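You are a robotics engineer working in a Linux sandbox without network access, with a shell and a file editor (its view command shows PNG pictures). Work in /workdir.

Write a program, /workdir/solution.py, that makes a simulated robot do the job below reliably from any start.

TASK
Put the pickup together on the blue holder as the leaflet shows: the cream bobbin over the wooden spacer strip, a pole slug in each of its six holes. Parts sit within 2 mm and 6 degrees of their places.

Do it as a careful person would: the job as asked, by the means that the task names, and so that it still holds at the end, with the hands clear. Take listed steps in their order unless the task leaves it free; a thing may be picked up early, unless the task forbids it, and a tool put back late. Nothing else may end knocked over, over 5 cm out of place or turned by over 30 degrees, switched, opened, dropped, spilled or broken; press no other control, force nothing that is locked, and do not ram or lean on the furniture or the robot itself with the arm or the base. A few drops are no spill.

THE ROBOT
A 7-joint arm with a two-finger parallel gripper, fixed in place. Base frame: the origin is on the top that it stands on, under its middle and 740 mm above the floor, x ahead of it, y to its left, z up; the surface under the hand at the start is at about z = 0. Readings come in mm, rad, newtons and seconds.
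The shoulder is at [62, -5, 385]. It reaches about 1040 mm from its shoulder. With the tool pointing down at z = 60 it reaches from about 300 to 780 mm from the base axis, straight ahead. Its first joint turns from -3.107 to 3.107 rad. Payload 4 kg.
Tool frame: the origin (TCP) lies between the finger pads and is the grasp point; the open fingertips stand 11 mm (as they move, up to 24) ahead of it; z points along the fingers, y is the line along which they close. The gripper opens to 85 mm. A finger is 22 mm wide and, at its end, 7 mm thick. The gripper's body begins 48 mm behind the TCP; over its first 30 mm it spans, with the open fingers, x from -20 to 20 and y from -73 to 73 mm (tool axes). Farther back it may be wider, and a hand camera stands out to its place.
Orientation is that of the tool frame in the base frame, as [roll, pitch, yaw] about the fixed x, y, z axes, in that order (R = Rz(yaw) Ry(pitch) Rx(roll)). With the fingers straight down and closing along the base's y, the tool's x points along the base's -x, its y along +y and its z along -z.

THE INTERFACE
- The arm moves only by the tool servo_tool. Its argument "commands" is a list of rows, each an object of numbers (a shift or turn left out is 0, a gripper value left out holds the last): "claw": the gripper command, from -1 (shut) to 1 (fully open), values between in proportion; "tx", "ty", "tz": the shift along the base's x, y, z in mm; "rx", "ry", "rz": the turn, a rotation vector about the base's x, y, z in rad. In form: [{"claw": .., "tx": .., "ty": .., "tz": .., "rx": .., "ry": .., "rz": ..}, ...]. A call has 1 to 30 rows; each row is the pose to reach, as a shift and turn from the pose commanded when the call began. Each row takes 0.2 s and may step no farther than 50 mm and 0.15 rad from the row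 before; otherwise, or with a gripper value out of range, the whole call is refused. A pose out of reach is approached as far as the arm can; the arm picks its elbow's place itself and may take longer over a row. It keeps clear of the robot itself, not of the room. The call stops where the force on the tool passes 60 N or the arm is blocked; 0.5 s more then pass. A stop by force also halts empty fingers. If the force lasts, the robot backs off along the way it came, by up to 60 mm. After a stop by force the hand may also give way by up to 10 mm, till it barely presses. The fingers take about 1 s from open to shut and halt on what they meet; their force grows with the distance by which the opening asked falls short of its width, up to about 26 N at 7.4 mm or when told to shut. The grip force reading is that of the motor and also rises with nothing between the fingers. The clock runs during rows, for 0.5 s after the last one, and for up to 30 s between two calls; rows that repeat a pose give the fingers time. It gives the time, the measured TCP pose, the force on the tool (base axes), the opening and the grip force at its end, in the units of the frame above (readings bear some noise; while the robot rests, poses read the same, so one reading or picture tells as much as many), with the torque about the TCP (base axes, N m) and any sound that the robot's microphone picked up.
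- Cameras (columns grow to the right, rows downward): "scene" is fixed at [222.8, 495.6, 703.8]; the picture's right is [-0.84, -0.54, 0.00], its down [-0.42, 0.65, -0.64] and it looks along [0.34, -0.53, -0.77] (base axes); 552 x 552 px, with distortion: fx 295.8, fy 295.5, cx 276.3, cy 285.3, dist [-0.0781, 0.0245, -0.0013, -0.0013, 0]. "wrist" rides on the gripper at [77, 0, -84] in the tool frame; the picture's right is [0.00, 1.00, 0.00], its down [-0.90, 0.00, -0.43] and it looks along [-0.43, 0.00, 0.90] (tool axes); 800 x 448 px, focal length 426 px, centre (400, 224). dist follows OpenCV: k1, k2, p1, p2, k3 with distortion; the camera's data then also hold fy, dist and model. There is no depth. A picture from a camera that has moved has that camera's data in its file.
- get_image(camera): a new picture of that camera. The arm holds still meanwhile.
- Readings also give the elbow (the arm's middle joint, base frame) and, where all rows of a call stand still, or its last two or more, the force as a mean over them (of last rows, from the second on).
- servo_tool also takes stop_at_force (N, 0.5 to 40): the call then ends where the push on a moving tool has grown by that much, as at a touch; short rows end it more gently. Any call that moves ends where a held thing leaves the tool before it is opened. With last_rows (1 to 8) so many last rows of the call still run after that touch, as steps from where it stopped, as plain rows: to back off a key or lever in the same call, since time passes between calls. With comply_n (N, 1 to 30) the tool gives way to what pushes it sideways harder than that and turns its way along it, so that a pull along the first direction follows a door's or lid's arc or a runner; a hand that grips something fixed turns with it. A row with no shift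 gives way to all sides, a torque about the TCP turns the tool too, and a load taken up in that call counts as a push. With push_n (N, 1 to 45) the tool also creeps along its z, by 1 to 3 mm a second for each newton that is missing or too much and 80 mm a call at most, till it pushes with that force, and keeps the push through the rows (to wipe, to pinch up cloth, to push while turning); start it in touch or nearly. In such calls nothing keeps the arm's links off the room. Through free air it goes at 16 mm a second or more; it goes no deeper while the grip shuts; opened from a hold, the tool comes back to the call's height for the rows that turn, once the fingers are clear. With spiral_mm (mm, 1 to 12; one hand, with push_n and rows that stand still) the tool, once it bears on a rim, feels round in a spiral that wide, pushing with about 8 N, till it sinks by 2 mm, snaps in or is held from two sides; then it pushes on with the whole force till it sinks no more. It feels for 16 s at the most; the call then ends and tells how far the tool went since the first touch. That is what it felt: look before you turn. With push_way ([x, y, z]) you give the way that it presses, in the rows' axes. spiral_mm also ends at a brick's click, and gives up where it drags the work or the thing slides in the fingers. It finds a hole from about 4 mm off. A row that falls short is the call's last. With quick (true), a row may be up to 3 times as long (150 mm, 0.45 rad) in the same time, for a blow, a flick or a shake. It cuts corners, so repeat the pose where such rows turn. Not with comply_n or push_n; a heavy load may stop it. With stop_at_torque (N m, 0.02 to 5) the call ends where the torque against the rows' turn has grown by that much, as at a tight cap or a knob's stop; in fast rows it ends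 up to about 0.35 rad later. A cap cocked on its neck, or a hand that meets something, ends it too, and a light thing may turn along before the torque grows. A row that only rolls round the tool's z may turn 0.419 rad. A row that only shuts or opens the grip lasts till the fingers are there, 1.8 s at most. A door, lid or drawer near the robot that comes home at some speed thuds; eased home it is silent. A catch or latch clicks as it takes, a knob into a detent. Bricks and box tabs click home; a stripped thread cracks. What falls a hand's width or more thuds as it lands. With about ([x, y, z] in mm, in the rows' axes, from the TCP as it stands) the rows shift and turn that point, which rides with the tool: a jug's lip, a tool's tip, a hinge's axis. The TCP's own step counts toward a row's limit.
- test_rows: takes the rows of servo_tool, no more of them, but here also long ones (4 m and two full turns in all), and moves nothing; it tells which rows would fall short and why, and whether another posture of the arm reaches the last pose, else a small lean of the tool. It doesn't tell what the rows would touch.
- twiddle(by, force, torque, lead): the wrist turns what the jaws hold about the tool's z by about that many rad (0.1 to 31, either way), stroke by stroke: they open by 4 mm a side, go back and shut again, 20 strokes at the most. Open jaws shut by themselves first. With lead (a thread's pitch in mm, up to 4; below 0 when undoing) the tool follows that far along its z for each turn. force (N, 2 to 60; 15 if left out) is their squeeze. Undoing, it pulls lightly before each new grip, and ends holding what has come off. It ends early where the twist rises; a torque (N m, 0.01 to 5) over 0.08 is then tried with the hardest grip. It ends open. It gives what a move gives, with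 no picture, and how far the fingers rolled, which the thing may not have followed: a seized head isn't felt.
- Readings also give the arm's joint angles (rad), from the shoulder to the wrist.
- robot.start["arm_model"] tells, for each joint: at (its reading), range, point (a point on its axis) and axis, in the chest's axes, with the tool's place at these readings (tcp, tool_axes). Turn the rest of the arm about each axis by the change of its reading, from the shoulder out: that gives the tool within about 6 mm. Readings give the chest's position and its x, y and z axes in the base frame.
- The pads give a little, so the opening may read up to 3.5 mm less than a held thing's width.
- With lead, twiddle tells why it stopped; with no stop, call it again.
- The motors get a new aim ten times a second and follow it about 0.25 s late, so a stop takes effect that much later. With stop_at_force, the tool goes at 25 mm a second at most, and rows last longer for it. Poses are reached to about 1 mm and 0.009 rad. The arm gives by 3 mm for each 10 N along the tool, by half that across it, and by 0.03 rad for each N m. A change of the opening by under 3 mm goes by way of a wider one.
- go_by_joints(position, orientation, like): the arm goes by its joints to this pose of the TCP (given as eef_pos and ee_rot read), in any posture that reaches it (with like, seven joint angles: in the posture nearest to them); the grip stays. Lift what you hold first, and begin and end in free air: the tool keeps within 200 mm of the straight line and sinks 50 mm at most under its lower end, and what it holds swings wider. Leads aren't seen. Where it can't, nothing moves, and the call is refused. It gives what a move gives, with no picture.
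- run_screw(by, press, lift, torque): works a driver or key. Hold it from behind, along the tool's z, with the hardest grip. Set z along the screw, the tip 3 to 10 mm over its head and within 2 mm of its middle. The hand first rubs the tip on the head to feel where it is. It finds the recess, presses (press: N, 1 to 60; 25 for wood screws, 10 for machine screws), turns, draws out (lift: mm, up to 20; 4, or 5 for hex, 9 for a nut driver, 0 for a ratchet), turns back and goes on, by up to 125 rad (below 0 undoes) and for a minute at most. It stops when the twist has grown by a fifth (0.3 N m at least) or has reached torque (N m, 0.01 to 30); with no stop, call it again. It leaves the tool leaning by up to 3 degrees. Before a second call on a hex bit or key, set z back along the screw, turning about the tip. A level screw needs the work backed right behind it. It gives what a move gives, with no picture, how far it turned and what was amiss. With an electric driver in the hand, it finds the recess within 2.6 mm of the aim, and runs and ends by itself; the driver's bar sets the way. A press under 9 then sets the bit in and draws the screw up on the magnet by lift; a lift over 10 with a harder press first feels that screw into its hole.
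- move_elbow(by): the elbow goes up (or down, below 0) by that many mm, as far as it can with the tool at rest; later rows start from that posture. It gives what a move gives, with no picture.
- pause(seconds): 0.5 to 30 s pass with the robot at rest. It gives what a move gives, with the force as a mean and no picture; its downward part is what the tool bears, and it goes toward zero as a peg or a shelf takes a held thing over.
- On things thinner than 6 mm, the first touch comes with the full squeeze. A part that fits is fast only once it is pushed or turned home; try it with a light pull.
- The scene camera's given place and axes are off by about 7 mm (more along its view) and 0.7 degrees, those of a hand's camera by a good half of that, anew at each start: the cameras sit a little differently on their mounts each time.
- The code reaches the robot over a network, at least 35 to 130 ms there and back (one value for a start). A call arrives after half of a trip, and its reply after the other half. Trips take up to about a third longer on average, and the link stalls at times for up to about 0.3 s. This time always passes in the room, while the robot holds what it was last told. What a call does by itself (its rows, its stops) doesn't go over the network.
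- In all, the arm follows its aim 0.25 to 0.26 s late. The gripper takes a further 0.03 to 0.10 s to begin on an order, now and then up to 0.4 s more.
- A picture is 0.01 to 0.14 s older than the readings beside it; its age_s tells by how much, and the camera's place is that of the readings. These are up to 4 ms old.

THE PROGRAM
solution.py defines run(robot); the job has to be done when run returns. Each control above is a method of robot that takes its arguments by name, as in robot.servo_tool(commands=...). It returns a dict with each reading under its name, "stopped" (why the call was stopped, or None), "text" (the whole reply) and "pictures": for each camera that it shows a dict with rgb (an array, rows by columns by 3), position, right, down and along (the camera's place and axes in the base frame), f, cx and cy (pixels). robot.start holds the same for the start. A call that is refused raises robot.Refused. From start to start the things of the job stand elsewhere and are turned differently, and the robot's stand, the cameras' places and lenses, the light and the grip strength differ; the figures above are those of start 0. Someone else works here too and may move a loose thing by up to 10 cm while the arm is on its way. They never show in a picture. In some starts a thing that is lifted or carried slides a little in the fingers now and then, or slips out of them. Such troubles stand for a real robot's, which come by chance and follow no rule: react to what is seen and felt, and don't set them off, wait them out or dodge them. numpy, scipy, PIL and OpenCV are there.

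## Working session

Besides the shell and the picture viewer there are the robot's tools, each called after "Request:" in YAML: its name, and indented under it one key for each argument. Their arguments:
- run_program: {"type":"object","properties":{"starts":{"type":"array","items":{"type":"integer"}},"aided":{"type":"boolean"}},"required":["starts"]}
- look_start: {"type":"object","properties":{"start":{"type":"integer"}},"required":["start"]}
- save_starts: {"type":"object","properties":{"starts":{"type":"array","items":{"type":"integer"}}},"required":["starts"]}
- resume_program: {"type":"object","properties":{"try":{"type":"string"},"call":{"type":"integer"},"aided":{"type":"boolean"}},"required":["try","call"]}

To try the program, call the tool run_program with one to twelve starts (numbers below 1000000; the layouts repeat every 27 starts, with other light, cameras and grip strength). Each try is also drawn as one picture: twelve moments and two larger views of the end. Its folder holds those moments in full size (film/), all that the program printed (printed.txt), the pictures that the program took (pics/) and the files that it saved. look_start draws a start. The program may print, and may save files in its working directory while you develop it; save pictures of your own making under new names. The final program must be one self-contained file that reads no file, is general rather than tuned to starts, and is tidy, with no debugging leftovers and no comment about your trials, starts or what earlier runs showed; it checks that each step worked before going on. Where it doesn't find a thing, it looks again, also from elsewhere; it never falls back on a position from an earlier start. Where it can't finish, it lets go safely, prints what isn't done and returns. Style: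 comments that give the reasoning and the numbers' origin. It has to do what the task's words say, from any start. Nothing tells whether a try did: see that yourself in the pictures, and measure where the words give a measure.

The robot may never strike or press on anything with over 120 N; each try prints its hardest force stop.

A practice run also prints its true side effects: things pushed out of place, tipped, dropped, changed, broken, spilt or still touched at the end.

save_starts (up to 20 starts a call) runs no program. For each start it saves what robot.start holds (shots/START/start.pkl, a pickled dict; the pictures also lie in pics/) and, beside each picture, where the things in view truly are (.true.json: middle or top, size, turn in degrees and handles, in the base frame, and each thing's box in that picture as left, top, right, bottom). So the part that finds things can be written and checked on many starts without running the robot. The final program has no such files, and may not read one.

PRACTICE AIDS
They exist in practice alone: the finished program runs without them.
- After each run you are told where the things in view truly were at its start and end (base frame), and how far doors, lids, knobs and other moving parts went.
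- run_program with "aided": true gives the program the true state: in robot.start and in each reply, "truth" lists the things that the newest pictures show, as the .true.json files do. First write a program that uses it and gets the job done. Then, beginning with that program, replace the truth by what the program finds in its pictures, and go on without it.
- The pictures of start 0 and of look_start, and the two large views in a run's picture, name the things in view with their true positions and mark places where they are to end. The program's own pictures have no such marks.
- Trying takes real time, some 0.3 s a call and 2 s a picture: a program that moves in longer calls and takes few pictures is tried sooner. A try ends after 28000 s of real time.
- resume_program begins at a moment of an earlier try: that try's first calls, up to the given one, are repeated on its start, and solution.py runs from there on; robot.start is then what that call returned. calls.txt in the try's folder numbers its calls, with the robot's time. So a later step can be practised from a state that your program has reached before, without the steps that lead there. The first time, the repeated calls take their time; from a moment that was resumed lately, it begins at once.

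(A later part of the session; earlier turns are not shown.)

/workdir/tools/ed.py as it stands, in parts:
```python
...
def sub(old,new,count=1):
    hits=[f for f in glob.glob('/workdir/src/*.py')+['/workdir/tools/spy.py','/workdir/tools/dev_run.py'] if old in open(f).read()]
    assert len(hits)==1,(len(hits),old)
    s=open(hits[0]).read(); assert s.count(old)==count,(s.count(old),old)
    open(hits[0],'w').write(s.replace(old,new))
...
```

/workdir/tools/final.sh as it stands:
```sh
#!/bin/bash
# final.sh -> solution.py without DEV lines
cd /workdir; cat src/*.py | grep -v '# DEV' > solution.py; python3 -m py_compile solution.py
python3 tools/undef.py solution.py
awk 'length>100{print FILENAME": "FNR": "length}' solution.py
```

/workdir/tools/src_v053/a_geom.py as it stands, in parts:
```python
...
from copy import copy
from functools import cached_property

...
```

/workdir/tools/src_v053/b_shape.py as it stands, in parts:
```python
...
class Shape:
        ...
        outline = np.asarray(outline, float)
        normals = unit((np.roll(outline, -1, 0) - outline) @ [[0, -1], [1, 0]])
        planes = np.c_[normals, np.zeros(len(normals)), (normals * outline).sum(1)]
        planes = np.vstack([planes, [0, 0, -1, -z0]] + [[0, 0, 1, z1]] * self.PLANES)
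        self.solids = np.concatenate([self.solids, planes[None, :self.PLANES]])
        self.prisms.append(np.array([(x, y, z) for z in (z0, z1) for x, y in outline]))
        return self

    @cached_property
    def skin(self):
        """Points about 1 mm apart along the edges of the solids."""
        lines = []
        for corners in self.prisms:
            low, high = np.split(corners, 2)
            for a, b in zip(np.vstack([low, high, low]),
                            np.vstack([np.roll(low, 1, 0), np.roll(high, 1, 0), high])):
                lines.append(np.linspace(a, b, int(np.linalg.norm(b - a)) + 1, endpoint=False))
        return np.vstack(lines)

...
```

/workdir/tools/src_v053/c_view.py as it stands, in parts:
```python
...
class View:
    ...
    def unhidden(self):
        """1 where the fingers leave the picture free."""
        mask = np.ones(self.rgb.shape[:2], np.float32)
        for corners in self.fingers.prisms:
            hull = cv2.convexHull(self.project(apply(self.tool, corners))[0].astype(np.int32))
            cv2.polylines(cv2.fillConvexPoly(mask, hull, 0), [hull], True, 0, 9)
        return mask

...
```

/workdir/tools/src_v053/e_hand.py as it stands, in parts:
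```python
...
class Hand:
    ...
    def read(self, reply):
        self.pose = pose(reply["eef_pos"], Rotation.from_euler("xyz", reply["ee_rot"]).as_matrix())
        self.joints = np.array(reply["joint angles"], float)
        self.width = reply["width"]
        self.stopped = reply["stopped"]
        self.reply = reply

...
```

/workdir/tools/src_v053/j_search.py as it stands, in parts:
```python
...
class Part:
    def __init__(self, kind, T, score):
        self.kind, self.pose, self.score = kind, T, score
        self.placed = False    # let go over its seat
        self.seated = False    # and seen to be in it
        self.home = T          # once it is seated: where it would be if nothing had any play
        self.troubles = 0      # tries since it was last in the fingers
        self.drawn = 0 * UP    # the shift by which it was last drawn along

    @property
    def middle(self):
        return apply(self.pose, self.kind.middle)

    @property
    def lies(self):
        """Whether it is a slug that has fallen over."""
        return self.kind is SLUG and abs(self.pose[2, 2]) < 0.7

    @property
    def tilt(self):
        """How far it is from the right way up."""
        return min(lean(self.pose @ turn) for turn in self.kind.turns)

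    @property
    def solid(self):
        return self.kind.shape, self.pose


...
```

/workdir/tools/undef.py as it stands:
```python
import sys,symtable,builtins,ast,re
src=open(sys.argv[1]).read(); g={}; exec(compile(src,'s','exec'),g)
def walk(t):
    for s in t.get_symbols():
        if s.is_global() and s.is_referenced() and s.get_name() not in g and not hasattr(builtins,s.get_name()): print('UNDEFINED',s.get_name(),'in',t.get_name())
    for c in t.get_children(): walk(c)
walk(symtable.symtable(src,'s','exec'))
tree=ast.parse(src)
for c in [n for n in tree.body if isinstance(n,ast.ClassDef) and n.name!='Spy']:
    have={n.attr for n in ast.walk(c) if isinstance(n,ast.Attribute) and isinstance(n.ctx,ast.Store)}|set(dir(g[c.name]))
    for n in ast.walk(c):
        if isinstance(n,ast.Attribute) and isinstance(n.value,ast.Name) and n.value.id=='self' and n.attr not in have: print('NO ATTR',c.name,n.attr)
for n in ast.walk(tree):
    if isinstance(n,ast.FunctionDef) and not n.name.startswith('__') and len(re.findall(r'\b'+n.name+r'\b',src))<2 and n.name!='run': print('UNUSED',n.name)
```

```bash
cd /workdir; sed -i 's/rss(k.name)/rss(f"{k.name} {parts[-1].score:.4f} {parts[-1].middle.round(2)} {time.process_time():.1f}s")/; s/; rss(.slugs.)/; rss(f"slugs {[round(float(p.score),4) for p in parts[5:]]} {time.process_time():.1f}s")/' /tmp/m1.py; timeout 200 python3 /tmp/m1.py | tail -6; cat > /tmp/e.py <<'E'
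exec(open('/workdir/tools/ed.py').read())
sub('''    @cached_property
    def image(self):
''','''    @property
    @lru_cache(maxsize=7)   # each takes 4 MB, and is quickly made again
    def image(self):
''')
sub('''        mask = np.ones(self.rgb.shape[:2], np.float32)
''','''        mask = np.ones(self.rgb.shape[:2], np.uint8)
''')
sub('from functools import cached_property','from functools import cached_property, lru_cache')
E
python3 /tmp/e.py; grep -n "unhidden" src/*.py; echo; timeout 200 python3 /tmp/m1.py; sed -n 60,121p src/j_search.py
```

```text
baseplate 0.6257 [628.14 459.45  13.4 ] 4.6s: now 340 peak 363 MB
black bobbin 0.6642 [490.04 316.15  14.91] 10.1s: now 364 peak 363 MB
cream bobbin 0.6851 [589.39 255.87  12.63] 12.3s: now 364 peak 363 MB
spacer strip 0.6801 [610.04 331.12  19.48] 13.8s: now 364 peak 363 MB
magnet 0.7011 [490.64 469.12  10.63] 15.1s: now 364 peak 363 MB
slugs [0.5477, 0.5368, 0.5316, 0.4856, 0.4797, 0.4295] 27.1s: now 319 peak 392 MB
src/c_view.py:28:    def unhidden(self):
src/c_view.py:62:        shown[shown] = sample(self.unhidden, pixels[shown]) > 0.5

start: now 10 peak 10 MB
imports: now 90 peak 91 MB
terrain, 26 views: now 215 peak 225 MB
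easel: now 221 peak 225 MB
baseplate 0.6257 [628.14 459.45  13.4 ] 4.8s: now 245 peak 262 MB
black bobbin 0.6642 [490.04 316.15  14.91] 10.2s: now 262 peak 262 MB
cream bobbin 0.6851 [589.39 255.87  12.63] 12.6s: now 263 peak 263 MB
spacer strip 0.6801 [610.04 331.12  19.48] 14.1s: now 263 peak 263 MB
magnet 0.7011 [490.64 469.12  10.63] 15.4s: now 263 peak 263 MB
slugs [0.5477, 0.5368, 0.5316, 0.4856, 0.4797, 0.4295] 28.3s: now 301 peak 301 MB
    count = np.isfinite(votes).sum()
    return (np.nansum(votes) + otherwise * max(least - count, 0)) / max(count, least)


def best_views(views, kind, T, count):
    """The views that show a part at T whole and near, from as many sides as may be."""
    middle, points, chosen = apply(T, kind.middle), apply(T, kind.shape.skin[::9]), []
    merits = {view: view.shows(points)[1].mean() ** 2 / np.linalg.norm(view.eye - middle)
              for view in views}
    while len(chosen) < count and max(merits.values(), default=0) > 0:
        chosen.append(max(merits, key=merits.get))
        del merits[chosen[-1]]
        for view in merits:
            apart = np.linalg.norm(unit(view.eye - middle) - unit(chosen[-1].eye - middle))
            merits[view] *= min(1, 0.5 + apart)
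    return chosen


def peaks(score, count, apart, least):
    """Row and column of the highest peaks that are so many cells apart."""
    score = score.copy()
    for _ in range(count):
        row, column = np.unravel_index(score.argmax(), score.shape)
        if score[row, column] < least:
            return
        yield row, column
        cv2.circle(score, (int(column), int(row)), apart, -1, -1)


def open_cells(terrain, parts, grow):
    """The cells of the bench that no known loose part covers."""
    free = terrain.on_bench.copy()
    for part in parts:
        if not part.seated:
            free &= ~terrain.outline(apply(part.pose, part.kind.shape.skin), grow)[::2, ::2]
    return free


def likely_poses(terrain, kind, views, parts):
    """Level poses in which a patch of the kind's colour has the kind's size, the best first."""
    length, width, height = kind.size
    # A long part rests on the highest ground under it.
    points = terrain.grid.copy()
    points[..., 2] = ndimage.maximum_filter(points[..., 2], 12) + height
    votes, seen = gather(views, lambda view: coloured(terrain, kind, view), points)
    votes = votes / np.maximum(seen, 1.5) * open_cells(terrain, parts, 1)
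    y, x = np.mgrid[-50:51:2, -50:51:2]
    yaws, scores = np.arange(72) * np.pi / 36, []
    # The second half turn is for the part on its side.
    for yaw in yaws:
        beyond = np.maximum(np.abs(x * np.cos(yaw) + y * np.sin(yaw)) - length / 2,
                            np.abs(y * np.cos(yaw) - x * np.sin(yaw))
                            - (width if yaw < 3.14 else height) / 2)
        inside, around = np.clip(0.5 - beyond / 2, 0, 1), (beyond > 2) & (beyond < 7)
        scores.append(cv2.filter2D(votes, -1, inside / inside.sum() - around / around.sum())
                      * (1 if yaw < 3.14 else 0.7))
    # The easel's foot is too wide for any part, but its print has many patches of their colours.
    wide = cv2.morphologyEx(terrain.clutter[::2, ::2], cv2.MORPH_OPEN, np.ones((31, 31))) > 0
    # A part that has gone missing is likelier where the bench was bare before.
    chance = np.where(terrain.foreign[::2, ::2], 0.3, 1) * ~wide
    for row, column in peaks(np.max(scores, 0) * chance, 8, 14, 0.08):
        yaw = yaws[np.argmax([score[row, column] for score in scores])]
```

```bash
cd /workdir; tools/final.sh 2>&1 | grep -v "in top"; md5sum solution.py; cp solution.py /tmp/final_v054.py; cp solution.py tools/final_v054.py; rm -rf tools/src_v054; cp -r src tools/src_v054; grep -c "DEV" solution.py
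```

```text
d6735e40234347fd868387786053c1ab  solution.py
0
```

Request:
run_program:
  starts: [1051,1067,1068,1069,1070,1071,1072,1073,1074,1075]
  aided: false

```text
start 1051: the program ran to its end; ended at 576 s after 492 calls; force stops 0; side effects: none; picture: runs/054_start1051/film.png
truly, at the start (base frame, mm): pickup baseplate middle [628.0, 459.0, 20.0], turned -29.0 degrees; bar magnet middle [491.0, 469.0, 11.0], turned 82.0 degrees; spacer strip middle [610.0, 331.0, 19.0], turned -180.0 degrees; black bobbin middle [490.0, 316.0, 15.0], turned -93.0 degrees; cream bobbin middle [589.0, 256.0, 12.0], turned -118.0 degrees; pole slug middle [589.0, 394.0, 16.0], turned 118.0 degrees; pole slug middle [547.0, 267.0, 7.0], turned 84.0 degrees; pole slug middle [454.0, 462.0, 16.0], turned -110.0 degrees; tailpiece middle [520.0, 190.0, 7.0], turned 177.0 degrees; saddle bridge middle [583.0, 190.0, 7.0], turned -177.0 degrees; knob box middle [405.0, 250.0, 11.0], turned 176.0 degrees; pickup holder middle [470.0, 395.0, 20.0], turned -180.0 degrees; string box middle [405.0, 172.0, 9.0], turned -177.0 degrees; pickup parts board middle [470.0, 395.0, 9.0], turned -180.0 degrees; thumbwheel middle [510.0, 60.0, 25.0], turned 180.0 degrees; dome knob middle [583.0, 90.0, 9.0], turned -180.0 degrees
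truly, at the end (base frame, mm): pickup baseplate middle [470.0, 395.0, 36.0], turned 180.0 degrees; black bobbin middle [470.0, 405.0, 45.0], turned 180.0 degrees; cream bobbin middle [470.0, 385.0, 44.0], turned 180.0 degrees; pole slug middle [465.0, 385.0, 45.0], turned -172.0 degrees; pole slug middle [485.0, 385.0, 45.0], turned -161.0 degrees; pole slug middle [495.0, 385.0, 45.0], turned -103.0 degrees; pole slug middle [455.0, 385.0, 45.0], turned 41.0 degrees; pole slug middle [445.0, 386.0, 45.0], turned -170.0 degrees; pole slug middle [475.0, 385.0, 45.0], turned -45.0 degrees; pickup holder middle [470.0, 395.0, 20.0], turned 180.0 degrees; pickup parts board middle [470.0, 395.0, 9.0], turned 180.0 degrees; knob box middle [405.0, 250.0, 11.0], turned 176.0 degrees; string box middle [405.0, 172.0, 9.0], turned -177.0 degrees; tailpiece middle [520.0, 190.0, 7.0], turned 177.0 degrees; green mailer left inner wall middle [296.0, 175.0, 2.0], turned to -0.0 degrees (shut 90.0, open 0.0); green mailer left front ear middle [217.0, 256.0, 2.0], turned to -0.0 degrees (shut 90.0, open 0.0)
truly, parts that move: green mailer left front ear turns from 90 (shut) to 0 (open) degrees: -0 at the start, -0 to -0 on the way, -0 at the end; green mailer left inner wall turns from 90 (shut) to 0 (open) degrees: -0 at the start, -0 to -0 on the way, -0 at the end; green mailer left wall top turns from 90 (shut) to 0 (open) degrees: -0 at the start, -0 to -0 on the way, -0 at the end; green mailer left outer wall turns from 90 (shut) to 0 (open) degrees: -0 at the start, -0 to -0 on the way, -0 at the end; green mailer left back ear turns from 90 (shut) to 0 (open) degrees: 0 at the start, 0 to 0 on the way, 0 at the end; green mailer front wall turns from 90 (shut)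 to 0 (open) degrees: 0 at the start, 0 to 0 on the way, 0 at the end; green mailer back wall turns from 90 (shut) to 0 (open) degrees: -0 at the start, -0 to -0 on the way, -0 at the end; green mailer right front ear turns from 90 (shut) to 0 (open) degrees: -0 at the start, -0 to -0 on the way, -0 at the end
The pickup is put together.

start 1067: the program ran to its end; ended at 575 s after 494 calls; force stops 0; side effects: none; picture: runs/054_start1067/film.png
truly, at the start (base frame, mm): pickup baseplate middle [736.0, -186.0, 17.0], turned -42.0 degrees; bar magnet middle [574.0, -211.0, 2.0], turned -84.0 degrees; spacer strip middle [665.0, -197.0, 19.0], turned 135.0 degrees; black bobbin middle [373.0, 125.0, 6.0], turned 129.0 degrees; cream bobbin middle [400.0, -39.0, 6.0], turned 119.0 degrees; pole slug middle [451.0, 170.0, 7.0], turned -145.0 degrees; pole slug middle [445.0, -30.0, 7.0], turned 151.0 degrees; pole slug middle [464.0, 187.0, 7.0], turned 140.0 degrees; pole slug middle [658.0, 13.0, 16.0], turned -5.0 degrees; pole slug middle [776.0, -58.0, 7.0], turned -103.0 degrees; knob box middle [463.0, -109.0, 11.0], turned 131.0 degrees; tailpiece middle [502.0, -233.0, 7.0], turned 132.0 degrees; string box middle [408.0, -165.0, 9.0], turned 138.0 degrees; saddle bridge middle [547.0, -278.0, 7.0], turned 138.0 degrees; pickup holder middle [612.0, -53.0, 20.0], turned 135.0 degrees; pickup parts board middle [612.0, -53.0, 9.0], turned 135.0 degrees
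truly, at the end (base frame, mm): pickup baseplate middle [612.0, -53.0, 36.0], turned 135.0 degrees; black bobbin middle [619.0, -46.0, 45.0], turned 135.0 degrees; cream bobbin middle [605.0, -60.0, 44.0], turned 135.0 degrees; pole slug middle [616.0, -71.0, 45.0], turned 160.0 degrees; pole slug middle [602.0, -57.0, 45.0], turned 61.0 degrees; pole slug middle [587.0, -43.0, 45.0], turned 54.0 degrees; pole slug middle [609.0, -64.0, 45.0], turned -75.0 degrees; pole slug middle [623.0, -78.0, 45.0], turned -92.0 degrees; pole slug middle [594.0, -49.0, 45.0], turned 151.0 degrees; knob box middle [463.0, -109.0, 11.0], turned 131.0 degrees; pickup holder middle [612.0, -53.0, 20.0], turned 135.0 degrees; pickup parts board middle [612.0, -53.0, 9.0], turned 135.0 degrees; string box middle [408.0, -165.0, 9.0], turned 138.0 degrees; tailpiece middle [502.0, -233.0, 7.0], turned 132.0 degrees; green mailer left inner wall middle [333.0, -85.0, 2.0], turned to -0.0 degrees (shut 90.0, open 0.0); saddle bridge middle [547.0, -278.0, 7.0], turned 138.0 degrees
truly, parts that move: green mailer left front ear turns from 90 (shut) to 0 (open) degrees: -0 at the start, -0 to -0 on the way, -0 at the end; green mailer left inner wall turns from 90 (shut) to 0 (open) degrees: -0 at the start, -0 to -0 on the way, -0 at the end; green mailer left wall top turns from 90 (shut) to 0 (open) degrees: -0 at the start, -0 to -0 on the way, -0 at the end; green mailer left outer wall turns from 90 (shut) to 0 (open) degrees: -0 at the start, -0 to -0 on the way, -0 at the end; green mailer left back ear turns from 90 (shut) to 0 (open) degrees: 0 at the start, 0 to 0 on the way, 0 at the end; green mailer front wall turns from 90 (shut) to 0 (open) degrees: 0 at the start, 0 to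 0 on the way, 0 at the end; green mailer back wall turns from 90 (shut) to 0 (open) degrees: -0 at the start, -0 to -0 on the way, -0 at the end; green mailer right front ear turns from 90 (shut) to 0 (open) degrees: -0 at the start, -0 to -0 on the way, -0 at the end
The pickup is put together.

start 1068: the program ran to its end; ended at 571 s after 508 calls; force stops 0; side effects: none; picture: runs/054_start1068/film.png
truly, at the start (base frame, mm): pickup baseplate middle [593.0, 418.0, 20.0], turned -126.0 degrees; bar magnet middle [519.0, 490.0, 6.0], turned -2.0 degrees; spacer strip middle [610.0, 331.0, 19.0], turned 180.0 degrees; black bobbin middle [309.0, 313.0, 15.0], turned -160.0 degrees; cream bobbin middle [506.0, 300.0, 14.0], turned -35.0 degrees; switch tip middle [510.0, -20.0, 23.0], turned -180.0 degrees; thumbwheel middle [510.0, 20.0, 25.0], turned 180.0 degrees; thumbwheel middle [510.0, 60.0, 25.0], turned 180.0 degrees; dome knob middle [583.0, -26.0, 9.0], turned -180.0 degrees; thumbwheel block middle [510.0, 20.0, 15.0], turned -180.0 degrees; dome knob middle [583.0, 32.0, 9.0], turned -180.0 degrees; dome knob middle [583.0, 90.0, 9.0], turned -180.0 degrees; pick tin middle [405.0, 96.0, 9.0], turned 178.0 degrees; tailpiece middle [520.0, 190.0, 7.0], turned 177.0 degrees; saddle bridge middle [583.0, 190.0, 7.0], turned -177.0 degrees; string box middle [405.0, 172.0, 9.0], turned -177.0 degrees
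truly, at the end (base frame, mm): pickup baseplate middle [470.0, 395.0, 36.0], turned 180.0 degrees; black bobbin middle [471.0, 405.0, 45.0], turned 180.0 degrees; cream bobbin middle [471.0, 385.0, 44.0], turned 0.0 degrees; pole slug middle [485.0, 385.0, 45.0], turned -49.0 degrees; pole slug middle [476.0, 385.0, 45.0], turned 0.0 degrees; pole slug middle [466.0, 386.0, 45.0], turned 49.0 degrees; pole slug middle [496.0, 385.0, 45.0], turned 43.0 degrees; pole slug middle [446.0, 385.0, 45.0], turned -165.0 degrees; pole slug middle [455.0, 385.0, 45.0], turned -39.0 degrees; knob box middle [405.0, 250.0, 11.0], turned 176.0 degrees; pickup holder middle [470.0, 395.0, 20.0], turned -180.0 degrees; pickup parts board middle [470.0, 395.0, 9.0], turned -180.0 degrees; string box middle [405.0, 172.0, 9.0], turned -177.0 degrees; tailpiece middle [520.0, 190.0, 7.0], turned 177.0 degrees; saddle bridge middle [583.0, 190.0, 7.0], turned -177.0 degrees; green mailer left inner wall middle [296.0, 175.0, 2.0], turned to -0.0 degrees (shut 90.0, open 0.0)
truly, parts that move: green mailer left inner wall turns from 90 (shut) to 0 (open) degrees: -0 at the start, -0 to -0 on the way, -0 at the end; green mailer left front ear turns from 90 (shut) to 0 (open) degrees: -0 at the start, -0 to -0 on the way, -0 at the end; green mailer left wall top turns from 90 (shut) to 0 (open) degrees: -0 at the start, -0 to -0 on the way, -0 at the end; green mailer left outer wall turns from 90 (shut) to 0 (open) degrees: -0 at the start, -0 to -0 on the way, -0 at the end; green mailer left back ear turns from 90 (shut) to 0 (open) degrees: 0 at the start, 0 to 0 on the way, 0 at the end; green mailer front wall turns from 90 (shut) to 0 (open) degrees: 0 at the start, 0 to 0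 on the way, 0 at the end; green mailer back wall turns from 90 (shut) to 0 (open) degrees: -0 at the start, -0 to -0 on the way, -0 at the end; green mailer right front ear turns from 90 (shut) to 0 (open) degrees: -0 at the start, -0 to -0 on the way, -0 at the end
The pickup is put together.

start 1069: the program ran to its end; ended at 572 s after 541 calls; force stops 0; side effects: none; picture: runs/054_start1069/film.png
truly, at the start (base frame, mm): pickup baseplate middle [565.0, 498.0, 11.0], turned -180.0 degrees; bar magnet middle [512.0, 248.0, 2.0], turned -75.0 degrees; spacer strip middle [660.0, 331.0, 19.0], turned -180.0 degrees; black bobbin middle [658.0, 442.0, 15.0], turned 168.0 degrees; cream bobbin middle [358.0, 491.0, 13.0], turned -162.0 degrees; pole slug middle [614.0, 307.0, 16.0], turned -5.0 degrees; pole slug middle [566.0, 265.0, 7.0], turned 41.0 degrees; pole slug middle [258.0, 424.0, 7.0], turned 10.0 degrees; pole slug middle [415.0, 381.0, 16.0], turned 44.0 degrees; green mailer left front ear middle [267.0, 256.0, 2.0], turned to -0.0 degrees (shut 90.0, open 0.0); green mailer front wall middle [150.0, 257.0, 2.0], turned to 0.0 degrees (shut 90.0, open 0.0); green mailer left outer wall middle [279.0, 175.0, 2.0], turned to -0.0 degrees (shut 90.0, open 0.0); green mailer left wall top middle [313.0, 175.0, 2.0], turned to -0.0 degrees (shut 90.0, open 0.0); knob box middle [455.0, 250.0, 11.0], turned 176.0 degrees; green mailer left inner wall middle [346.0, 175.0, 2.0], turned to -0.0 degrees (shut 90.0, open 0.0); green mailer middle [150.0, 175.0, 2.0], turned 180.0 degrees
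truly, at the end (base frame, mm): pickup baseplate middle [520.0, 395.0, 36.0], turned 179.0 degrees; black bobbin middle [520.0, 405.0, 45.0], turned 179.0 degrees; cream bobbin middle [520.0, 385.0, 44.0], turned 180.0 degrees; pole slug middle [525.0, 385.0, 45.0], turned -58.0 degrees; pole slug middle [515.0, 386.0, 45.0], turned 73.0 degrees; pole slug middle [505.0, 385.0, 45.0], turned -54.0 degrees; pole slug middle [535.0, 385.0, 45.0], turned -43.0 degrees; pole slug middle [495.0, 385.0, 45.0], turned -161.0 degrees; pole slug middle [545.0, 385.0, 45.0], turned -45.0 degrees; pickup holder middle [520.0, 395.0, 20.0], turned 180.0 degrees; pickup parts board middle [520.0, 395.0, 9.0], turned 180.0 degrees; knob box middle [455.0, 250.0, 11.0], turned 176.0 degrees; string box middle [455.0, 172.0, 9.0], turned -177.0 degrees; tailpiece middle [570.0, 190.0, 7.0], turned 177.0 degrees; green mailer left inner wall middle [346.0, 175.0, 2.0], turned to -0.0 degrees (shut 90.0, open 0.0); green mailer left front ear middle [267.0, 256.0, 2.0], turned to -0.0 degrees (shut 90.0, open 0.0)
truly, parts that move: green mailer left front ear turns from 90 (shut) to 0 (open) degrees: -0 at the start, -0 to -0 on the way, -0 at the end; green mailer front wall turns from 90 (shut) to 0 (open) degrees: 0 at the start, 0 to 0 on the way, 0 at the end; green mailer left outer wall turns from 90 (shut) to 0 (open) degrees: -0 at the start, -0 to -0 on the way, -0 at the end; green mailer left wall top turns from 90 (shut) to 0 (open) degrees: -0 at the start, -0 to -0 on the way, -0 at the end; green mailer left inner wall turns from 90 (shut) to 0 (open) degrees: -0 at the start, -0 to -0 on the way, -0 at the end; green mailer left back ear turns from 90 (shut) to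 0 (open) degrees: 0 at the start, 0 to 0 on the way, 0 at the end; green mailer back wall turns from 90 (shut) to 0 (open) degrees: -0 at the start, -0 to -0 on the way, -0 at the end; green mailer right front ear turns from 90 (shut) to 0 (open) degrees: -0 at the start, -0 to -0 on the way, -0 at the end
magnet: it isn't under the fingers
The pickup is put together.

start 1070: the program ran to its end; ended at 527 s after 493 calls; force stops 0; side effects: none; picture: runs/054_start1070/film.png
truly, at the start (base frame, mm): pickup baseplate middle [618.0, -202.0, 11.0], turned 131.0 degrees; bar magnet middle [745.0, -52.0, 10.0], turned -171.0 degrees; spacer strip middle [665.0, -197.0, 19.0], turned 135.0 degrees; black bobbin middle [530.0, -86.0, 15.0], turned 142.0 degrees; cream bobbin middle [395.0, 38.0, 11.0], turned 48.0 degrees; pole slug middle [672.0, 34.0, 7.0], turned 33.0 degrees; pole slug middle [480.0, -181.0, 7.0], turned -112.0 degrees; pole slug middle [543.0, -161.0, 7.0], turned 104.0 degrees; thumbwheel middle [403.0, -318.0, 25.0], turned 135.0 degrees; thumbwheel middle [375.0, -346.0, 25.0], turned 135.0 degrees; switch tip middle [346.0, -375.0, 23.0], turned 135.0 degrees; dome knob middle [435.0, -390.0, 9.0], turned 135.0 degrees; dome knob middle [476.0, -349.0, 9.0], turned 135.0 degrees; thumbwheel block middle [375.0, -346.0, 15.0], turned 135.0 degrees; dome knob middle [394.0, -431.0, 9.0], turned 135.0 degrees; tailpiece middle [502.0, -233.0, 7.0], turned 132.0 degrees
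truly, at the end (base frame, mm): pickup baseplate middle [612.0, -53.0, 36.0], turned 135.0 degrees; black bobbin middle [619.0, -47.0, 45.0], turned 135.0 degrees; cream bobbin middle [605.0, -59.0, 45.0], turned -45.0 degrees; pole slug middle [595.0, -49.0, 45.0], turned 119.0 degrees; pole slug middle [602.0, -56.0, 45.0], turned -39.0 degrees; pole slug middle [588.0, -42.0, 45.0], turned -112.0 degrees; pole slug middle [616.0, -70.0, 45.0], turned 69.0 degrees; pole slug middle [623.0, -78.0, 45.0], turned -8.0 degrees; pole slug middle [609.0, -63.0, 45.0], turned 170.0 degrees; pickup holder middle [612.0, -53.0, 20.0], turned 135.0 degrees; pickup parts board middle [612.0, -53.0, 9.0], turned 135.0 degrees; knob box middle [463.0, -110.0, 11.0], turned 131.0 degrees; string box middle [408.0, -165.0, 9.0], turned 138.0 degrees; tailpiece middle [502.0, -233.0, 7.0], turned 132.0 degrees; saddle bridge middle [547.0, -278.0, 7.0], turned 138.0 degrees; green mailer left inner wall middle [333.0, -85.0, 2.0], turned to -0.0 degrees (shut 90.0, open 0.0)
truly, parts that move: green mailer left front ear turns from 90 (shut) to 0 (open) degrees: -0 at the start, -0 to -0 on the way, -0 at the end; green mailer left inner wall turns from 90 (shut) to 0 (open) degrees: -0 at the start, -0 to -0 on the way, -0 at the end; green mailer left wall top turns from 90 (shut) to 0 (open) degrees: -0 at the start, -0 to -0 on the way, -0 at the end; green mailer left outer wall turns from 90 (shut) to 0 (open) degrees: -0 at the start, -0 to -0 on the way, -0 at the end; green mailer left back ear turns from 90 (shut) to 0 (open) degrees: 0 at the start, 0 to 0 on the way, 0 at the end; green mailer front wall turns from 90 (shut) to 0 (open) degrees: 0 at the start, 0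 to 0 on the way, 0 at the end; green mailer back wall turns from 90 (shut) to 0 (open) degrees: -0 at the start, -0 to -0 on the way, -0 at the end; green mailer right front ear turns from 90 (shut) to 0 (open) degrees: -0 at the start, -0 to -0 on the way, -0 at the end
The pickup is put together.

start 1071: the program ran to its end; ended at 647 s after 575 calls; force stops 0; side effects: none; picture: runs/054_start1071/film.png
truly, at the start (base frame, mm): pickup baseplate middle [706.0, -32.0, 20.0], turned -32.0 degrees; bar magnet middle [627.0, 53.0, 11.0], turned 49.0 degrees; spacer strip middle [665.0, -197.0, 19.0], turned 135.0 degrees; black bobbin middle [407.0, 158.0, 6.0], turned 175.0 degrees; cream bobbin middle [581.0, -162.0, 13.0], turned -98.0 degrees; pole slug middle [515.0, -18.0, 16.0], turned 104.0 degrees; pole slug middle [423.0, -55.0, 7.0], turned 49.0 degrees; pole slug middle [564.0, 112.0, 16.0], turned -46.0 degrees; pole slug middle [431.0, 75.0, 2.0], turned 43.0 degrees; pole slug middle [573.0, 149.0, 7.0], turned 86.0 degrees; pole slug middle [521.0, 6.0, 16.0], turned -73.0 degrees; green mailer left front ear middle [334.0, 27.0, 2.0], turned to -0.0 degrees (shut 90.0, open 0.0); pickup holder middle [612.0, -53.0, 20.0], turned 135.0 degrees; pickup parts board middle [612.0, -53.0, 9.0], turned 135.0 degrees; knob box middle [463.0, -110.0, 11.0], turned 131.0 degrees; green mailer front wall middle [252.0, 111.0, 2.0], turned to 0.0 degrees (shut 90.0, open 0.0)
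truly, at the end (base frame, mm): pickup baseplate middle [612.0, -53.0, 36.0], turned 135.0 degrees; black bobbin middle [619.0, -46.0, 45.0], turned 135.0 degrees; cream bobbin middle [605.0, -61.0, 44.0], turned -45.0 degrees; pole slug middle [602.0, -57.0, 45.0], turned 70.0 degrees; pole slug middle [609.0, -64.0, 45.0], turned 37.0 degrees; pole slug middle [623.0, -78.0, 45.0], turned -111.0 degrees; pole slug middle [587.0, -43.0, 45.0], turned -96.0 degrees; pole slug middle [616.0, -71.0, 45.0], turned 37.0 degrees; pole slug middle [594.0, -50.0, 45.0], turned -122.0 degrees; knob box middle [463.0, -110.0, 11.0], turned 131.0 degrees; pickup holder middle [612.0, -53.0, 20.0], turned 135.0 degrees; pickup parts board middle [612.0, -53.0, 9.0], turned 135.0 degrees; string box middle [408.0, -165.0, 9.0], turned 138.0 degrees; tailpiece middle [502.0, -233.0, 7.0], turned 132.0 degrees; green mailer left inner wall middle [333.0, -85.0, 2.0], turned to -0.0 degrees (shut 90.0, open 0.0); saddle bridge middle [547.0, -278.0, 7.0], turned 138.0 degrees
truly, parts that move: green mailer left front ear turns from 90 (shut) to 0 (open) degrees: -0 at the start, -0 to -0 on the way, -0 at the end; green mailer front wall turns from 90 (shut) to 0 (open) degrees: 0 at the start, 0 to 0 on the way, 0 at the end; green mailer left inner wall turns from 90 (shut) to 0 (open) degrees: -0 at the start, -0 to -0 on the way, -0 at the end; green mailer left wall top turns from 90 (shut) to 0 (open) degrees: -0 at the start, -0 to -0 on the way, -0 at the end; green mailer left outer wall turns from 90 (shut) to 0 (open) degrees: -0 at the start, -0 to -0 on the way, -0 at the end; green mailer left back ear turns from 90 (shut) to 0 (open) degrees: 0 at the start, 0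 to 0 on the way, 0 at the end; green mailer back wall turns from 90 (shut) to 0 (open) degrees: -0 at the start, -0 to -0 on the way, -0 at the end; green mailer right front ear turns from 90 (shut) to 0 (open) degrees: -0 at the start, -0 to -0 on the way, -0 at the end
The pickup is put together.

start 1072: the program ran to its end; ended at 692 s after 583 calls; force stops 0; side effects: none; picture: runs/054_start1072/film.png
truly, at the start (base frame, mm): pickup baseplate middle [625.0, 413.0, 20.0], turned -35.0 degrees; bar magnet middle [671.0, 302.0, 10.0], turned 109.0 degrees; spacer strip middle [610.0, 331.0, 19.0], turned -180.0 degrees; black bobbin middle [290.0, 268.0, 6.0], turned 166.0 degrees; cream bobbin middle [493.0, 211.0, 9.0], turned 77.0 degrees; pole slug middle [662.0, 475.0, 16.0], turned -82.0 degrees; pole slug middle [534.0, 521.0, 7.0], turned -21.0 degrees; pole slug middle [462.0, 220.0, 7.0], turned 125.0 degrees; pickup holder middle [470.0, 395.0, 20.0], turned -180.0 degrees; pickup parts board middle [470.0, 395.0, 9.0], turned -180.0 degrees; knob box middle [405.0, 250.0, 11.0], turned 176.0 degrees; green mailer left front ear middle [217.0, 256.0, 2.0], turned to -0.0 degrees (shut 90.0, open 0.0); string box middle [405.0, 172.0, 9.0], turned -177.0 degrees; green mailer left inner wall middle [296.0, 175.0, 2.0], turned to -0.0 degrees (shut 90.0, open 0.0); green mailer left wall top middle [263.0, 175.0, 2.0], turned to -0.0 degrees (shut 90.0, open 0.0); green mailer left outer wall middle [229.0, 175.0, 2.0], turned to -0.0 degrees (shut 90.0, open 0.0)
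truly, at the end (base frame, mm): pickup baseplate middle [470.0, 396.0, 36.0], turned -180.0 degrees; black bobbin middle [470.0, 405.0, 45.0], turned 180.0 degrees; cream bobbin middle [471.0, 386.0, 44.0], turned 0.0 degrees; pole slug middle [486.0, 386.0, 45.0], turned 152.0 degrees; pole slug middle [465.0, 386.0, 45.0], turned 20.0 degrees; pole slug middle [476.0, 386.0, 45.0], turned -12.0 degrees; pole slug middle [496.0, 386.0, 45.0], turned -13.0 degrees; pole slug middle [446.0, 386.0, 45.0], turned -82.0 degrees; pole slug middle [456.0, 386.0, 45.0], turned -180.0 degrees; knob box middle [405.0, 250.0, 11.0], turned 176.0 degrees; pickup holder middle [470.0, 395.0, 20.0], turned 180.0 degrees; pickup parts board middle [470.0, 395.0, 9.0], turned 180.0 degrees; string box middle [405.0, 172.0, 9.0], turned -177.0 degrees; tailpiece middle [509.0, 156.0, 7.0], turned 161.0 degrees; green mailer left inner wall middle [296.0, 175.0, 2.0], turned to -0.0 degrees (shut 90.0, open 0.0); saddle bridge middle [583.0, 190.0, 7.0], turned -177.0 degrees
truly, parts that move: green mailer left front ear turns from 90 (shut) to 0 (open) degrees: -0 at the start, -0 to -0 on the way, -0 at the end; green mailer left inner wall turns from 90 (shut) to 0 (open) degrees: -0 at the start, -0 to -0 on the way, -0 at the end; green mailer left wall top turns from 90 (shut) to 0 (open) degrees: -0 at the start, -0 to -0 on the way, -0 at the end; green mailer left outer wall turns from 90 (shut) to 0 (open) degrees: -0 at the start, -0 to -0 on the way, -0 at the end; green mailer front wall turns from 90 (shut) to 0 (open) degrees: 0 at the start, 0 to 0 on the way, 0 at the end; green mailer left back ear turns from 90 (shut) to 0 (open) degrees: 0 at the start, 0 to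 0 on the way, 0 at the end; green mailer back wall turns from 90 (shut) to 0 (open) degrees: -0 at the start, -0 to -0 on the way, -0 at the end; green mailer right front ear turns from 90 (shut) to 0 (open) degrees: -0 at the start, -0 to -0 on the way, -0 at the end
baseplate: the fingers didn't get it
The pickup is put together.

start 1073: the program ran to its end; ended at 629 s after 555 calls; force stops 0; side effects: none; picture: runs/054_start1073/film.png
truly, at the start (base frame, mm): pickup baseplate middle [649.0, 482.0, 16.0], turned -42.0 degrees; bar magnet middle [648.0, 287.0, 2.0], turned 17.0 degrees; spacer strip middle [610.0, 331.0, 19.0], turned 180.0 degrees; black bobbin middle [184.0, 447.0, 6.0], turned 59.0 degrees; cream bobbin middle [518.0, 269.0, 6.0], turned 42.0 degrees; thumbwheel middle [510.0, 20.0, 25.0], turned 180.0 degrees; switch tip middle [510.0, -20.0, 23.0], turned -180.0 degrees; thumbwheel middle [510.0, 60.0, 25.0], turned 180.0 degrees; dome knob middle [583.0, 32.0, 9.0], turned -180.0 degrees; thumbwheel block middle [510.0, 20.0, 15.0], turned -180.0 degrees; dome knob middle [583.0, -26.0, 9.0], turned -180.0 degrees; dome knob middle [583.0, 90.0, 9.0], turned -180.0 degrees; pick tin middle [405.0, 96.0, 9.0], turned 178.0 degrees; tailpiece middle [508.0, 177.0, 7.0], turned 160.0 degrees; saddle bridge middle [583.0, 190.0, 7.0], turned -177.0 degrees; string box middle [405.0, 172.0, 9.0], turned -177.0 degrees
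truly, at the end (base frame, mm): pickup baseplate middle [471.0, 396.0, 36.0], turned 180.0 degrees; black bobbin middle [471.0, 405.0, 45.0], turned 0.0 degrees; cream bobbin middle [471.0, 386.0, 45.0], turned 0.0 degrees; pole slug middle [466.0, 386.0, 45.0], turned -158.0 degrees; pole slug middle [446.0, 386.0, 45.0], turned -20.0 degrees; pole slug middle [496.0, 386.0, 45.0], turned -24.0 degrees; pole slug middle [476.0, 386.0, 45.0], turned -20.0 degrees; pole slug middle [486.0, 386.0, 45.0], turned 75.0 degrees; pole slug middle [455.0, 386.0, 45.0], turned 23.0 degrees; pickup holder middle [470.0, 395.0, 20.0], turned 180.0 degrees; pickup parts board middle [470.0, 395.0, 9.0], turned -180.0 degrees; knob box middle [405.0, 250.0, 11.0], turned 176.0 degrees; string box middle [405.0, 172.0, 9.0], turned -177.0 degrees; tailpiece middle [508.0, 177.0, 7.0], turned 160.0 degrees; saddle bridge middle [583.0, 190.0, 7.0], turned -177.0 degrees; green mailer left inner wall middle [296.0, 175.0, 2.0], turned to -0.0 degrees (shut 90.0, open 0.0)
truly, parts that move: green mailer left front ear turns from 90 (shut) to 0 (open) degrees: -0 at the start, -0 to -0 on the way, -0 at the end; green mailer left inner wall turns from 90 (shut) to 0 (open) degrees: -0 at the start, -0 to -0 on the way, -0 at the end; green mailer left wall top turns from 90 (shut) to 0 (open) degrees: -0 at the start, -0 to -0 on the way, -0 at the end; green mailer left outer wall turns from 90 (shut) to 0 (open) degrees: -0 at the start, -0 to -0 on the way, -0 at the end; green mailer left back ear turns from 90 (shut) to 0 (open) degrees: 0 at the start, 0 to 0 on the way, 0 at the end; green mailer front wall turns from 90 (shut) to 0 (open) degrees: 0 at the start, 0 to 0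 on the way, 0 at the end; green mailer back wall turns from 90 (shut) to 0 (open) degrees: -0 at the start, -0 to -0 on the way, -0 at the end; green mailer right front ear turns from 90 (shut) to 0 (open) degrees: -0 at the start, -0 to -0 on the way, -0 at the end
baseplate: the fingers didn't get it
The pickup is put together.

start 1074: the program ran to its end; ended at 596 s after 544 calls; force stops 0; side effects: none; picture: runs/054_start1074/film.png
truly, at the start (base frame, mm): pickup baseplate middle [748.0, -137.0, 20.0], turned 50.0 degrees; bar magnet middle [535.0, -153.0, 2.0], turned -104.0 degrees; spacer strip middle [665.0, -197.0, 19.0], turned 135.0 degrees; black bobbin middle [495.0, -33.0, 15.0], turned -66.0 degrees; cream bobbin middle [646.0, 8.0, 15.0], turned -37.0 degrees; pole slug middle [684.0, -29.0, 16.0], turned -81.0 degrees; pole slug middle [483.0, 125.0, 2.0], turned -144.0 degrees; pole slug middle [497.0, 196.0, 7.0], turned -144.0 degrees; pole slug middle [536.0, -79.0, 16.0], turned -61.0 degrees; pickup holder middle [612.0, -53.0, 20.0], turned 135.0 degrees; pickup parts board middle [612.0, -53.0, 9.0], turned 135.0 degrees; knob box middle [463.0, -110.0, 11.0], turned 131.0 degrees; string box middle [408.0, -165.0, 9.0], turned 138.0 degrees; tailpiece middle [502.0, -233.0, 7.0], turned 132.0 degrees; green mailer left front ear middle [334.0, 27.0, 2.0], turned to -0.0 degrees (shut 90.0, open 0.0); green mailer left inner wall middle [333.0, -85.0, 2.0], turned to -0.0 degrees (shut 90.0, open 0.0)
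truly, at the end (base frame, mm): pickup baseplate middle [612.0, -53.0, 36.0], turned 135.0 degrees; black bobbin middle [619.0, -45.0, 45.0], turned -45.0 degrees; cream bobbin middle [605.0, -60.0, 45.0], turned -45.0 degrees; pole slug middle [623.0, -78.0, 45.0], turned -111.0 degrees; pole slug middle [587.0, -43.0, 45.0], turned 60.0 degrees; pole slug middle [594.0, -50.0, 45.0], turned 146.0 degrees; pole slug middle [601.0, -57.0, 45.0], turned 27.0 degrees; pole slug middle [609.0, -64.0, 45.0], turned 165.0 degrees; pole slug middle [616.0, -71.0, 45.0], turned -87.0 degrees; knob box middle [463.0, -110.0, 11.0], turned 131.0 degrees; pickup holder middle [612.0, -53.0, 20.0], turned 135.0 degrees; pickup parts board middle [612.0, -53.0, 9.0], turned 135.0 degrees; string box middle [408.0, -165.0, 9.0], turned 138.0 degrees; tailpiece middle [502.0, -233.0, 7.0], turned 132.0 degrees; green mailer left inner wall middle [333.0, -85.0, 2.0], turned to -0.0 degrees (shut 90.0, open 0.0); saddle bridge middle [547.0, -278.0, 7.0], turned 138.0 degrees
truly, parts that move: green mailer left front ear turns from 90 (shut) to 0 (open) degrees: -0 at the start, -0 to -0 on the way, -0 at the end; green mailer left inner wall turns from 90 (shut) to 0 (open) degrees: -0 at the start, -0 to -0 on the way, -0 at the end; green mailer left wall top turns from 90 (shut) to 0 (open) degrees: -0 at the start, -0 to -0 on the way, -0 at the end; green mailer left outer wall turns from 90 (shut) to 0 (open) degrees: -0 at the start, -0 to -0 on the way, -0 at the end; green mailer left back ear turns from 90 (shut) to 0 (open) degrees: 0 at the start, 0 to 0 on the way, 0 at the end; green mailer front wall turns from 90 (shut) to 0 (open) degrees: 0 at the start, 0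 to 0 on the way, 0 at the end; green mailer back wall turns from 90 (shut) to 0 (open) degrees: -0 at the start, -0 to -0 on the way, -0 at the end; green mailer right front ear turns from 90 (shut) to 0 (open) degrees: -0 at the start, -0 to -0 on the way, -0 at the end
pole slug: the fingers didn't get it
The pickup is put together.

start 1075: the program ran to its end; ended at 610 s after 523 calls; force stops 0; side effects: none; picture: runs/054_start1075/film.png
truly, at the start (base frame, mm): pickup baseplate middle [606.0, 453.0, 20.0], turned -124.0 degrees; bar magnet middle [699.0, 308.0, 2.0], turned -101.0 degrees; spacer strip middle [610.0, 331.0, 19.0], turned 180.0 degrees; black bobbin middle [301.0, 291.0, 12.0], turned -105.0 degrees; cream bobbin middle [490.0, 309.0, 15.0], turned 179.0 degrees; pole slug middle [602.0, 279.0, 7.0], turned 151.0 degrees; pole slug middle [539.0, 266.0, 7.0], turned -43.0 degrees; pole slug middle [470.0, 260.0, 7.0], turned -107.0 degrees; thumbwheel middle [510.0, 20.0, 25.0], turned 180.0 degrees; thumbwheel middle [510.0, 60.0, 25.0], turned 180.0 degrees; switch tip middle [510.0, -20.0, 23.0], turned 180.0 degrees; thumbwheel block middle [510.0, 20.0, 15.0], turned 180.0 degrees; pick tin middle [405.0, 96.0, 9.0], turned 178.0 degrees; dome knob middle [583.0, 32.0, 9.0], turned -180.0 degrees; dome knob middle [583.0, 90.0, 9.0], turned -180.0 degrees; dome knob middle [583.0, -26.0, 9.0], turned -180.0 degrees
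truly, at the end (base frame, mm): pickup baseplate middle [470.0, 396.0, 36.0], turned -180.0 degrees; black bobbin middle [470.0, 405.0, 45.0], turned 0.0 degrees; cream bobbin middle [470.0, 385.0, 44.0], turned -180.0 degrees; pole slug middle [485.0, 385.0, 45.0], turned 127.0 degrees; pole slug middle [465.0, 386.0, 45.0], turned 17.0 degrees; pole slug middle [495.0, 386.0, 45.0], turned 17.0 degrees; pole slug middle [455.0, 386.0, 45.0], turned -77.0 degrees; pole slug middle [445.0, 386.0, 45.0], turned -133.0 degrees; pole slug middle [475.0, 386.0, 45.0], turned 80.0 degrees; knob box middle [405.0, 250.0, 11.0], turned 176.0 degrees; pickup holder middle [470.0, 395.0, 20.0], turned 180.0 degrees; pickup parts board middle [470.0, 395.0, 9.0], turned 180.0 degrees; string box middle [405.0, 172.0, 9.0], turned -177.0 degrees; tailpiece middle [520.0, 190.0, 7.0], turned 177.0 degrees; green mailer left inner wall middle [296.0, 175.0, 2.0], turned to -0.0 degrees (shut 90.0, open 0.0); pick tin middle [405.0, 96.0, 9.0], turned 178.0 degrees
truly, parts that move: green mailer left front ear turns from 90 (shut) to 0 (open) degrees: -0 at the start, -0 to -0 on the way, -0 at the end; green mailer left inner wall turns from 90 (shut) to 0 (open) degrees: -0 at the start, -0 to -0 on the way, -0 at the end; green mailer left wall top turns from 90 (shut) to 0 (open) degrees: -0 at the start, -0 to -0 on the way, -0 at the end; green mailer left outer wall turns from 90 (shut) to 0 (open) degrees: -0 at the start, -0 to -0 on the way, -0 at the end; green mailer left back ear turns from 90 (shut) to 0 (open) degrees: 0 at the start, 0 to 0 on the way, 0 at the end; green mailer front wall turns from 90 (shut) to 0 (open) degrees: 0 at the start, 0 to 0 on the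 way, 0 at the end; green mailer back wall turns from 90 (shut) to 0 (open) degrees: -0 at the start, -0 to -0 on the way, -0 at the end; green mailer right front ear turns from 90 (shut) to 0 (open) degrees: -0 at the start, -0 to -0 on the way, -0 at the end
The pickup is put together.
```

```bash
cd /workdir; md5sum solution.py; cat tools/hidden.py; ls runs | tail -15
```

```text
d6735e40234347fd868387786053c1ab  solution.py
# hidden.py RUN -> pics/hid.png: spacer and magnet before they are covered, seen from above
import sys,glob,json,cv2,numpy as np
sys.path.insert(0,'/workdir')
from solution import CAMERA,inv,pose
HOLD=[((611.9,-52.8),135),((470,395.1),180),((520,395),180),((470.2,88.6),135)]
def cam(f):
    j=json.load(open(f[:-4]+'.json')); return np.array(j['position']),np.array([j['right'],j['down'],j['along']]),j['f']
def rect(f,h,z,s=3):
    p,R,fo=cam(f); a=np.radians(h[1])
    y,x=np.mgrid[-26*s:26*s,-50*s:50*s]/s; y=-y
    P=np.dstack([h[0][0]+x*np.cos(a)-y*np.sin(a),h[0][1]+x*np.sin(a)+y*np.cos(a),0*x+z])
    L=(P-p)@R.T
    u,v=400+fo*L[...,0]/L[...,2],224+fo*L[...,1]/L[...,2]
    return cv2.remap(cv2.imread(f),u.astype('f4'),v.astype('f4'),cv2.INTER_LINEAR)
tiles=[]
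for d in sorted(sum((glob.glob(f'/workdir/runs/{r}_*') for r in sys.argv[1:]),[])):
    fs=sorted(glob.glob(d+'/pics/*_wrist.png'),key=lambda f:int(f.split('/')[-1].split('_')[0]))
    T=[pose(cam(f)[0],cam(f)[1].T)@inv(CAMERA) for f in fs]
    tip=np.array([t[:3,3]+24.2*t[:3,2] for t in T])
    k=np.flatnonzero(abs(tip[:,2]-24.7)<2)[0]; h=min(HOLD,key=lambda h:np.linalg.norm(tip[k,:2]-h[0]))
    c=[i for i in range(k+2,len(fs)-1) if abs(tip[i,2]-38.8)<2.5 and np.linalg.norm(tip[i,:2]-h[0])<14 and tip[i-1,2]>60 and tip[i+1,2]>45 and np.linalg.norm(tip[i-1]-tip[i])>35]
    i=c[-1]-2 if c else 0
    im=rect(fs[i],h,38.7); im=np.uint8(255*(im/255)**0.75); cv2.putText(im,d[-4:]+' '+fs[i].split('/')[-1][:3]+(f' z{tip[c[-1],2]:.1f}' if c else ''),(2,12),0,0.45,(0,255,255),1); tiles.append(im)
tiles+=[0*tiles[0]]*(-len(tiles)%3)
cv2.imwrite('/workdir/pics/hid.png',np.vstack([np.hstack(tiles[i:i+3]) for i in range(0,len(tiles),3)]))
053_start1062
053_start1063
053_start1064
053_start1065
053_start1066
054_start1051
054_start1067
054_start1068
054_start1069
054_start1070
054_start1071
054_start1072
054_start1073
054_start1074
054_start1075
```

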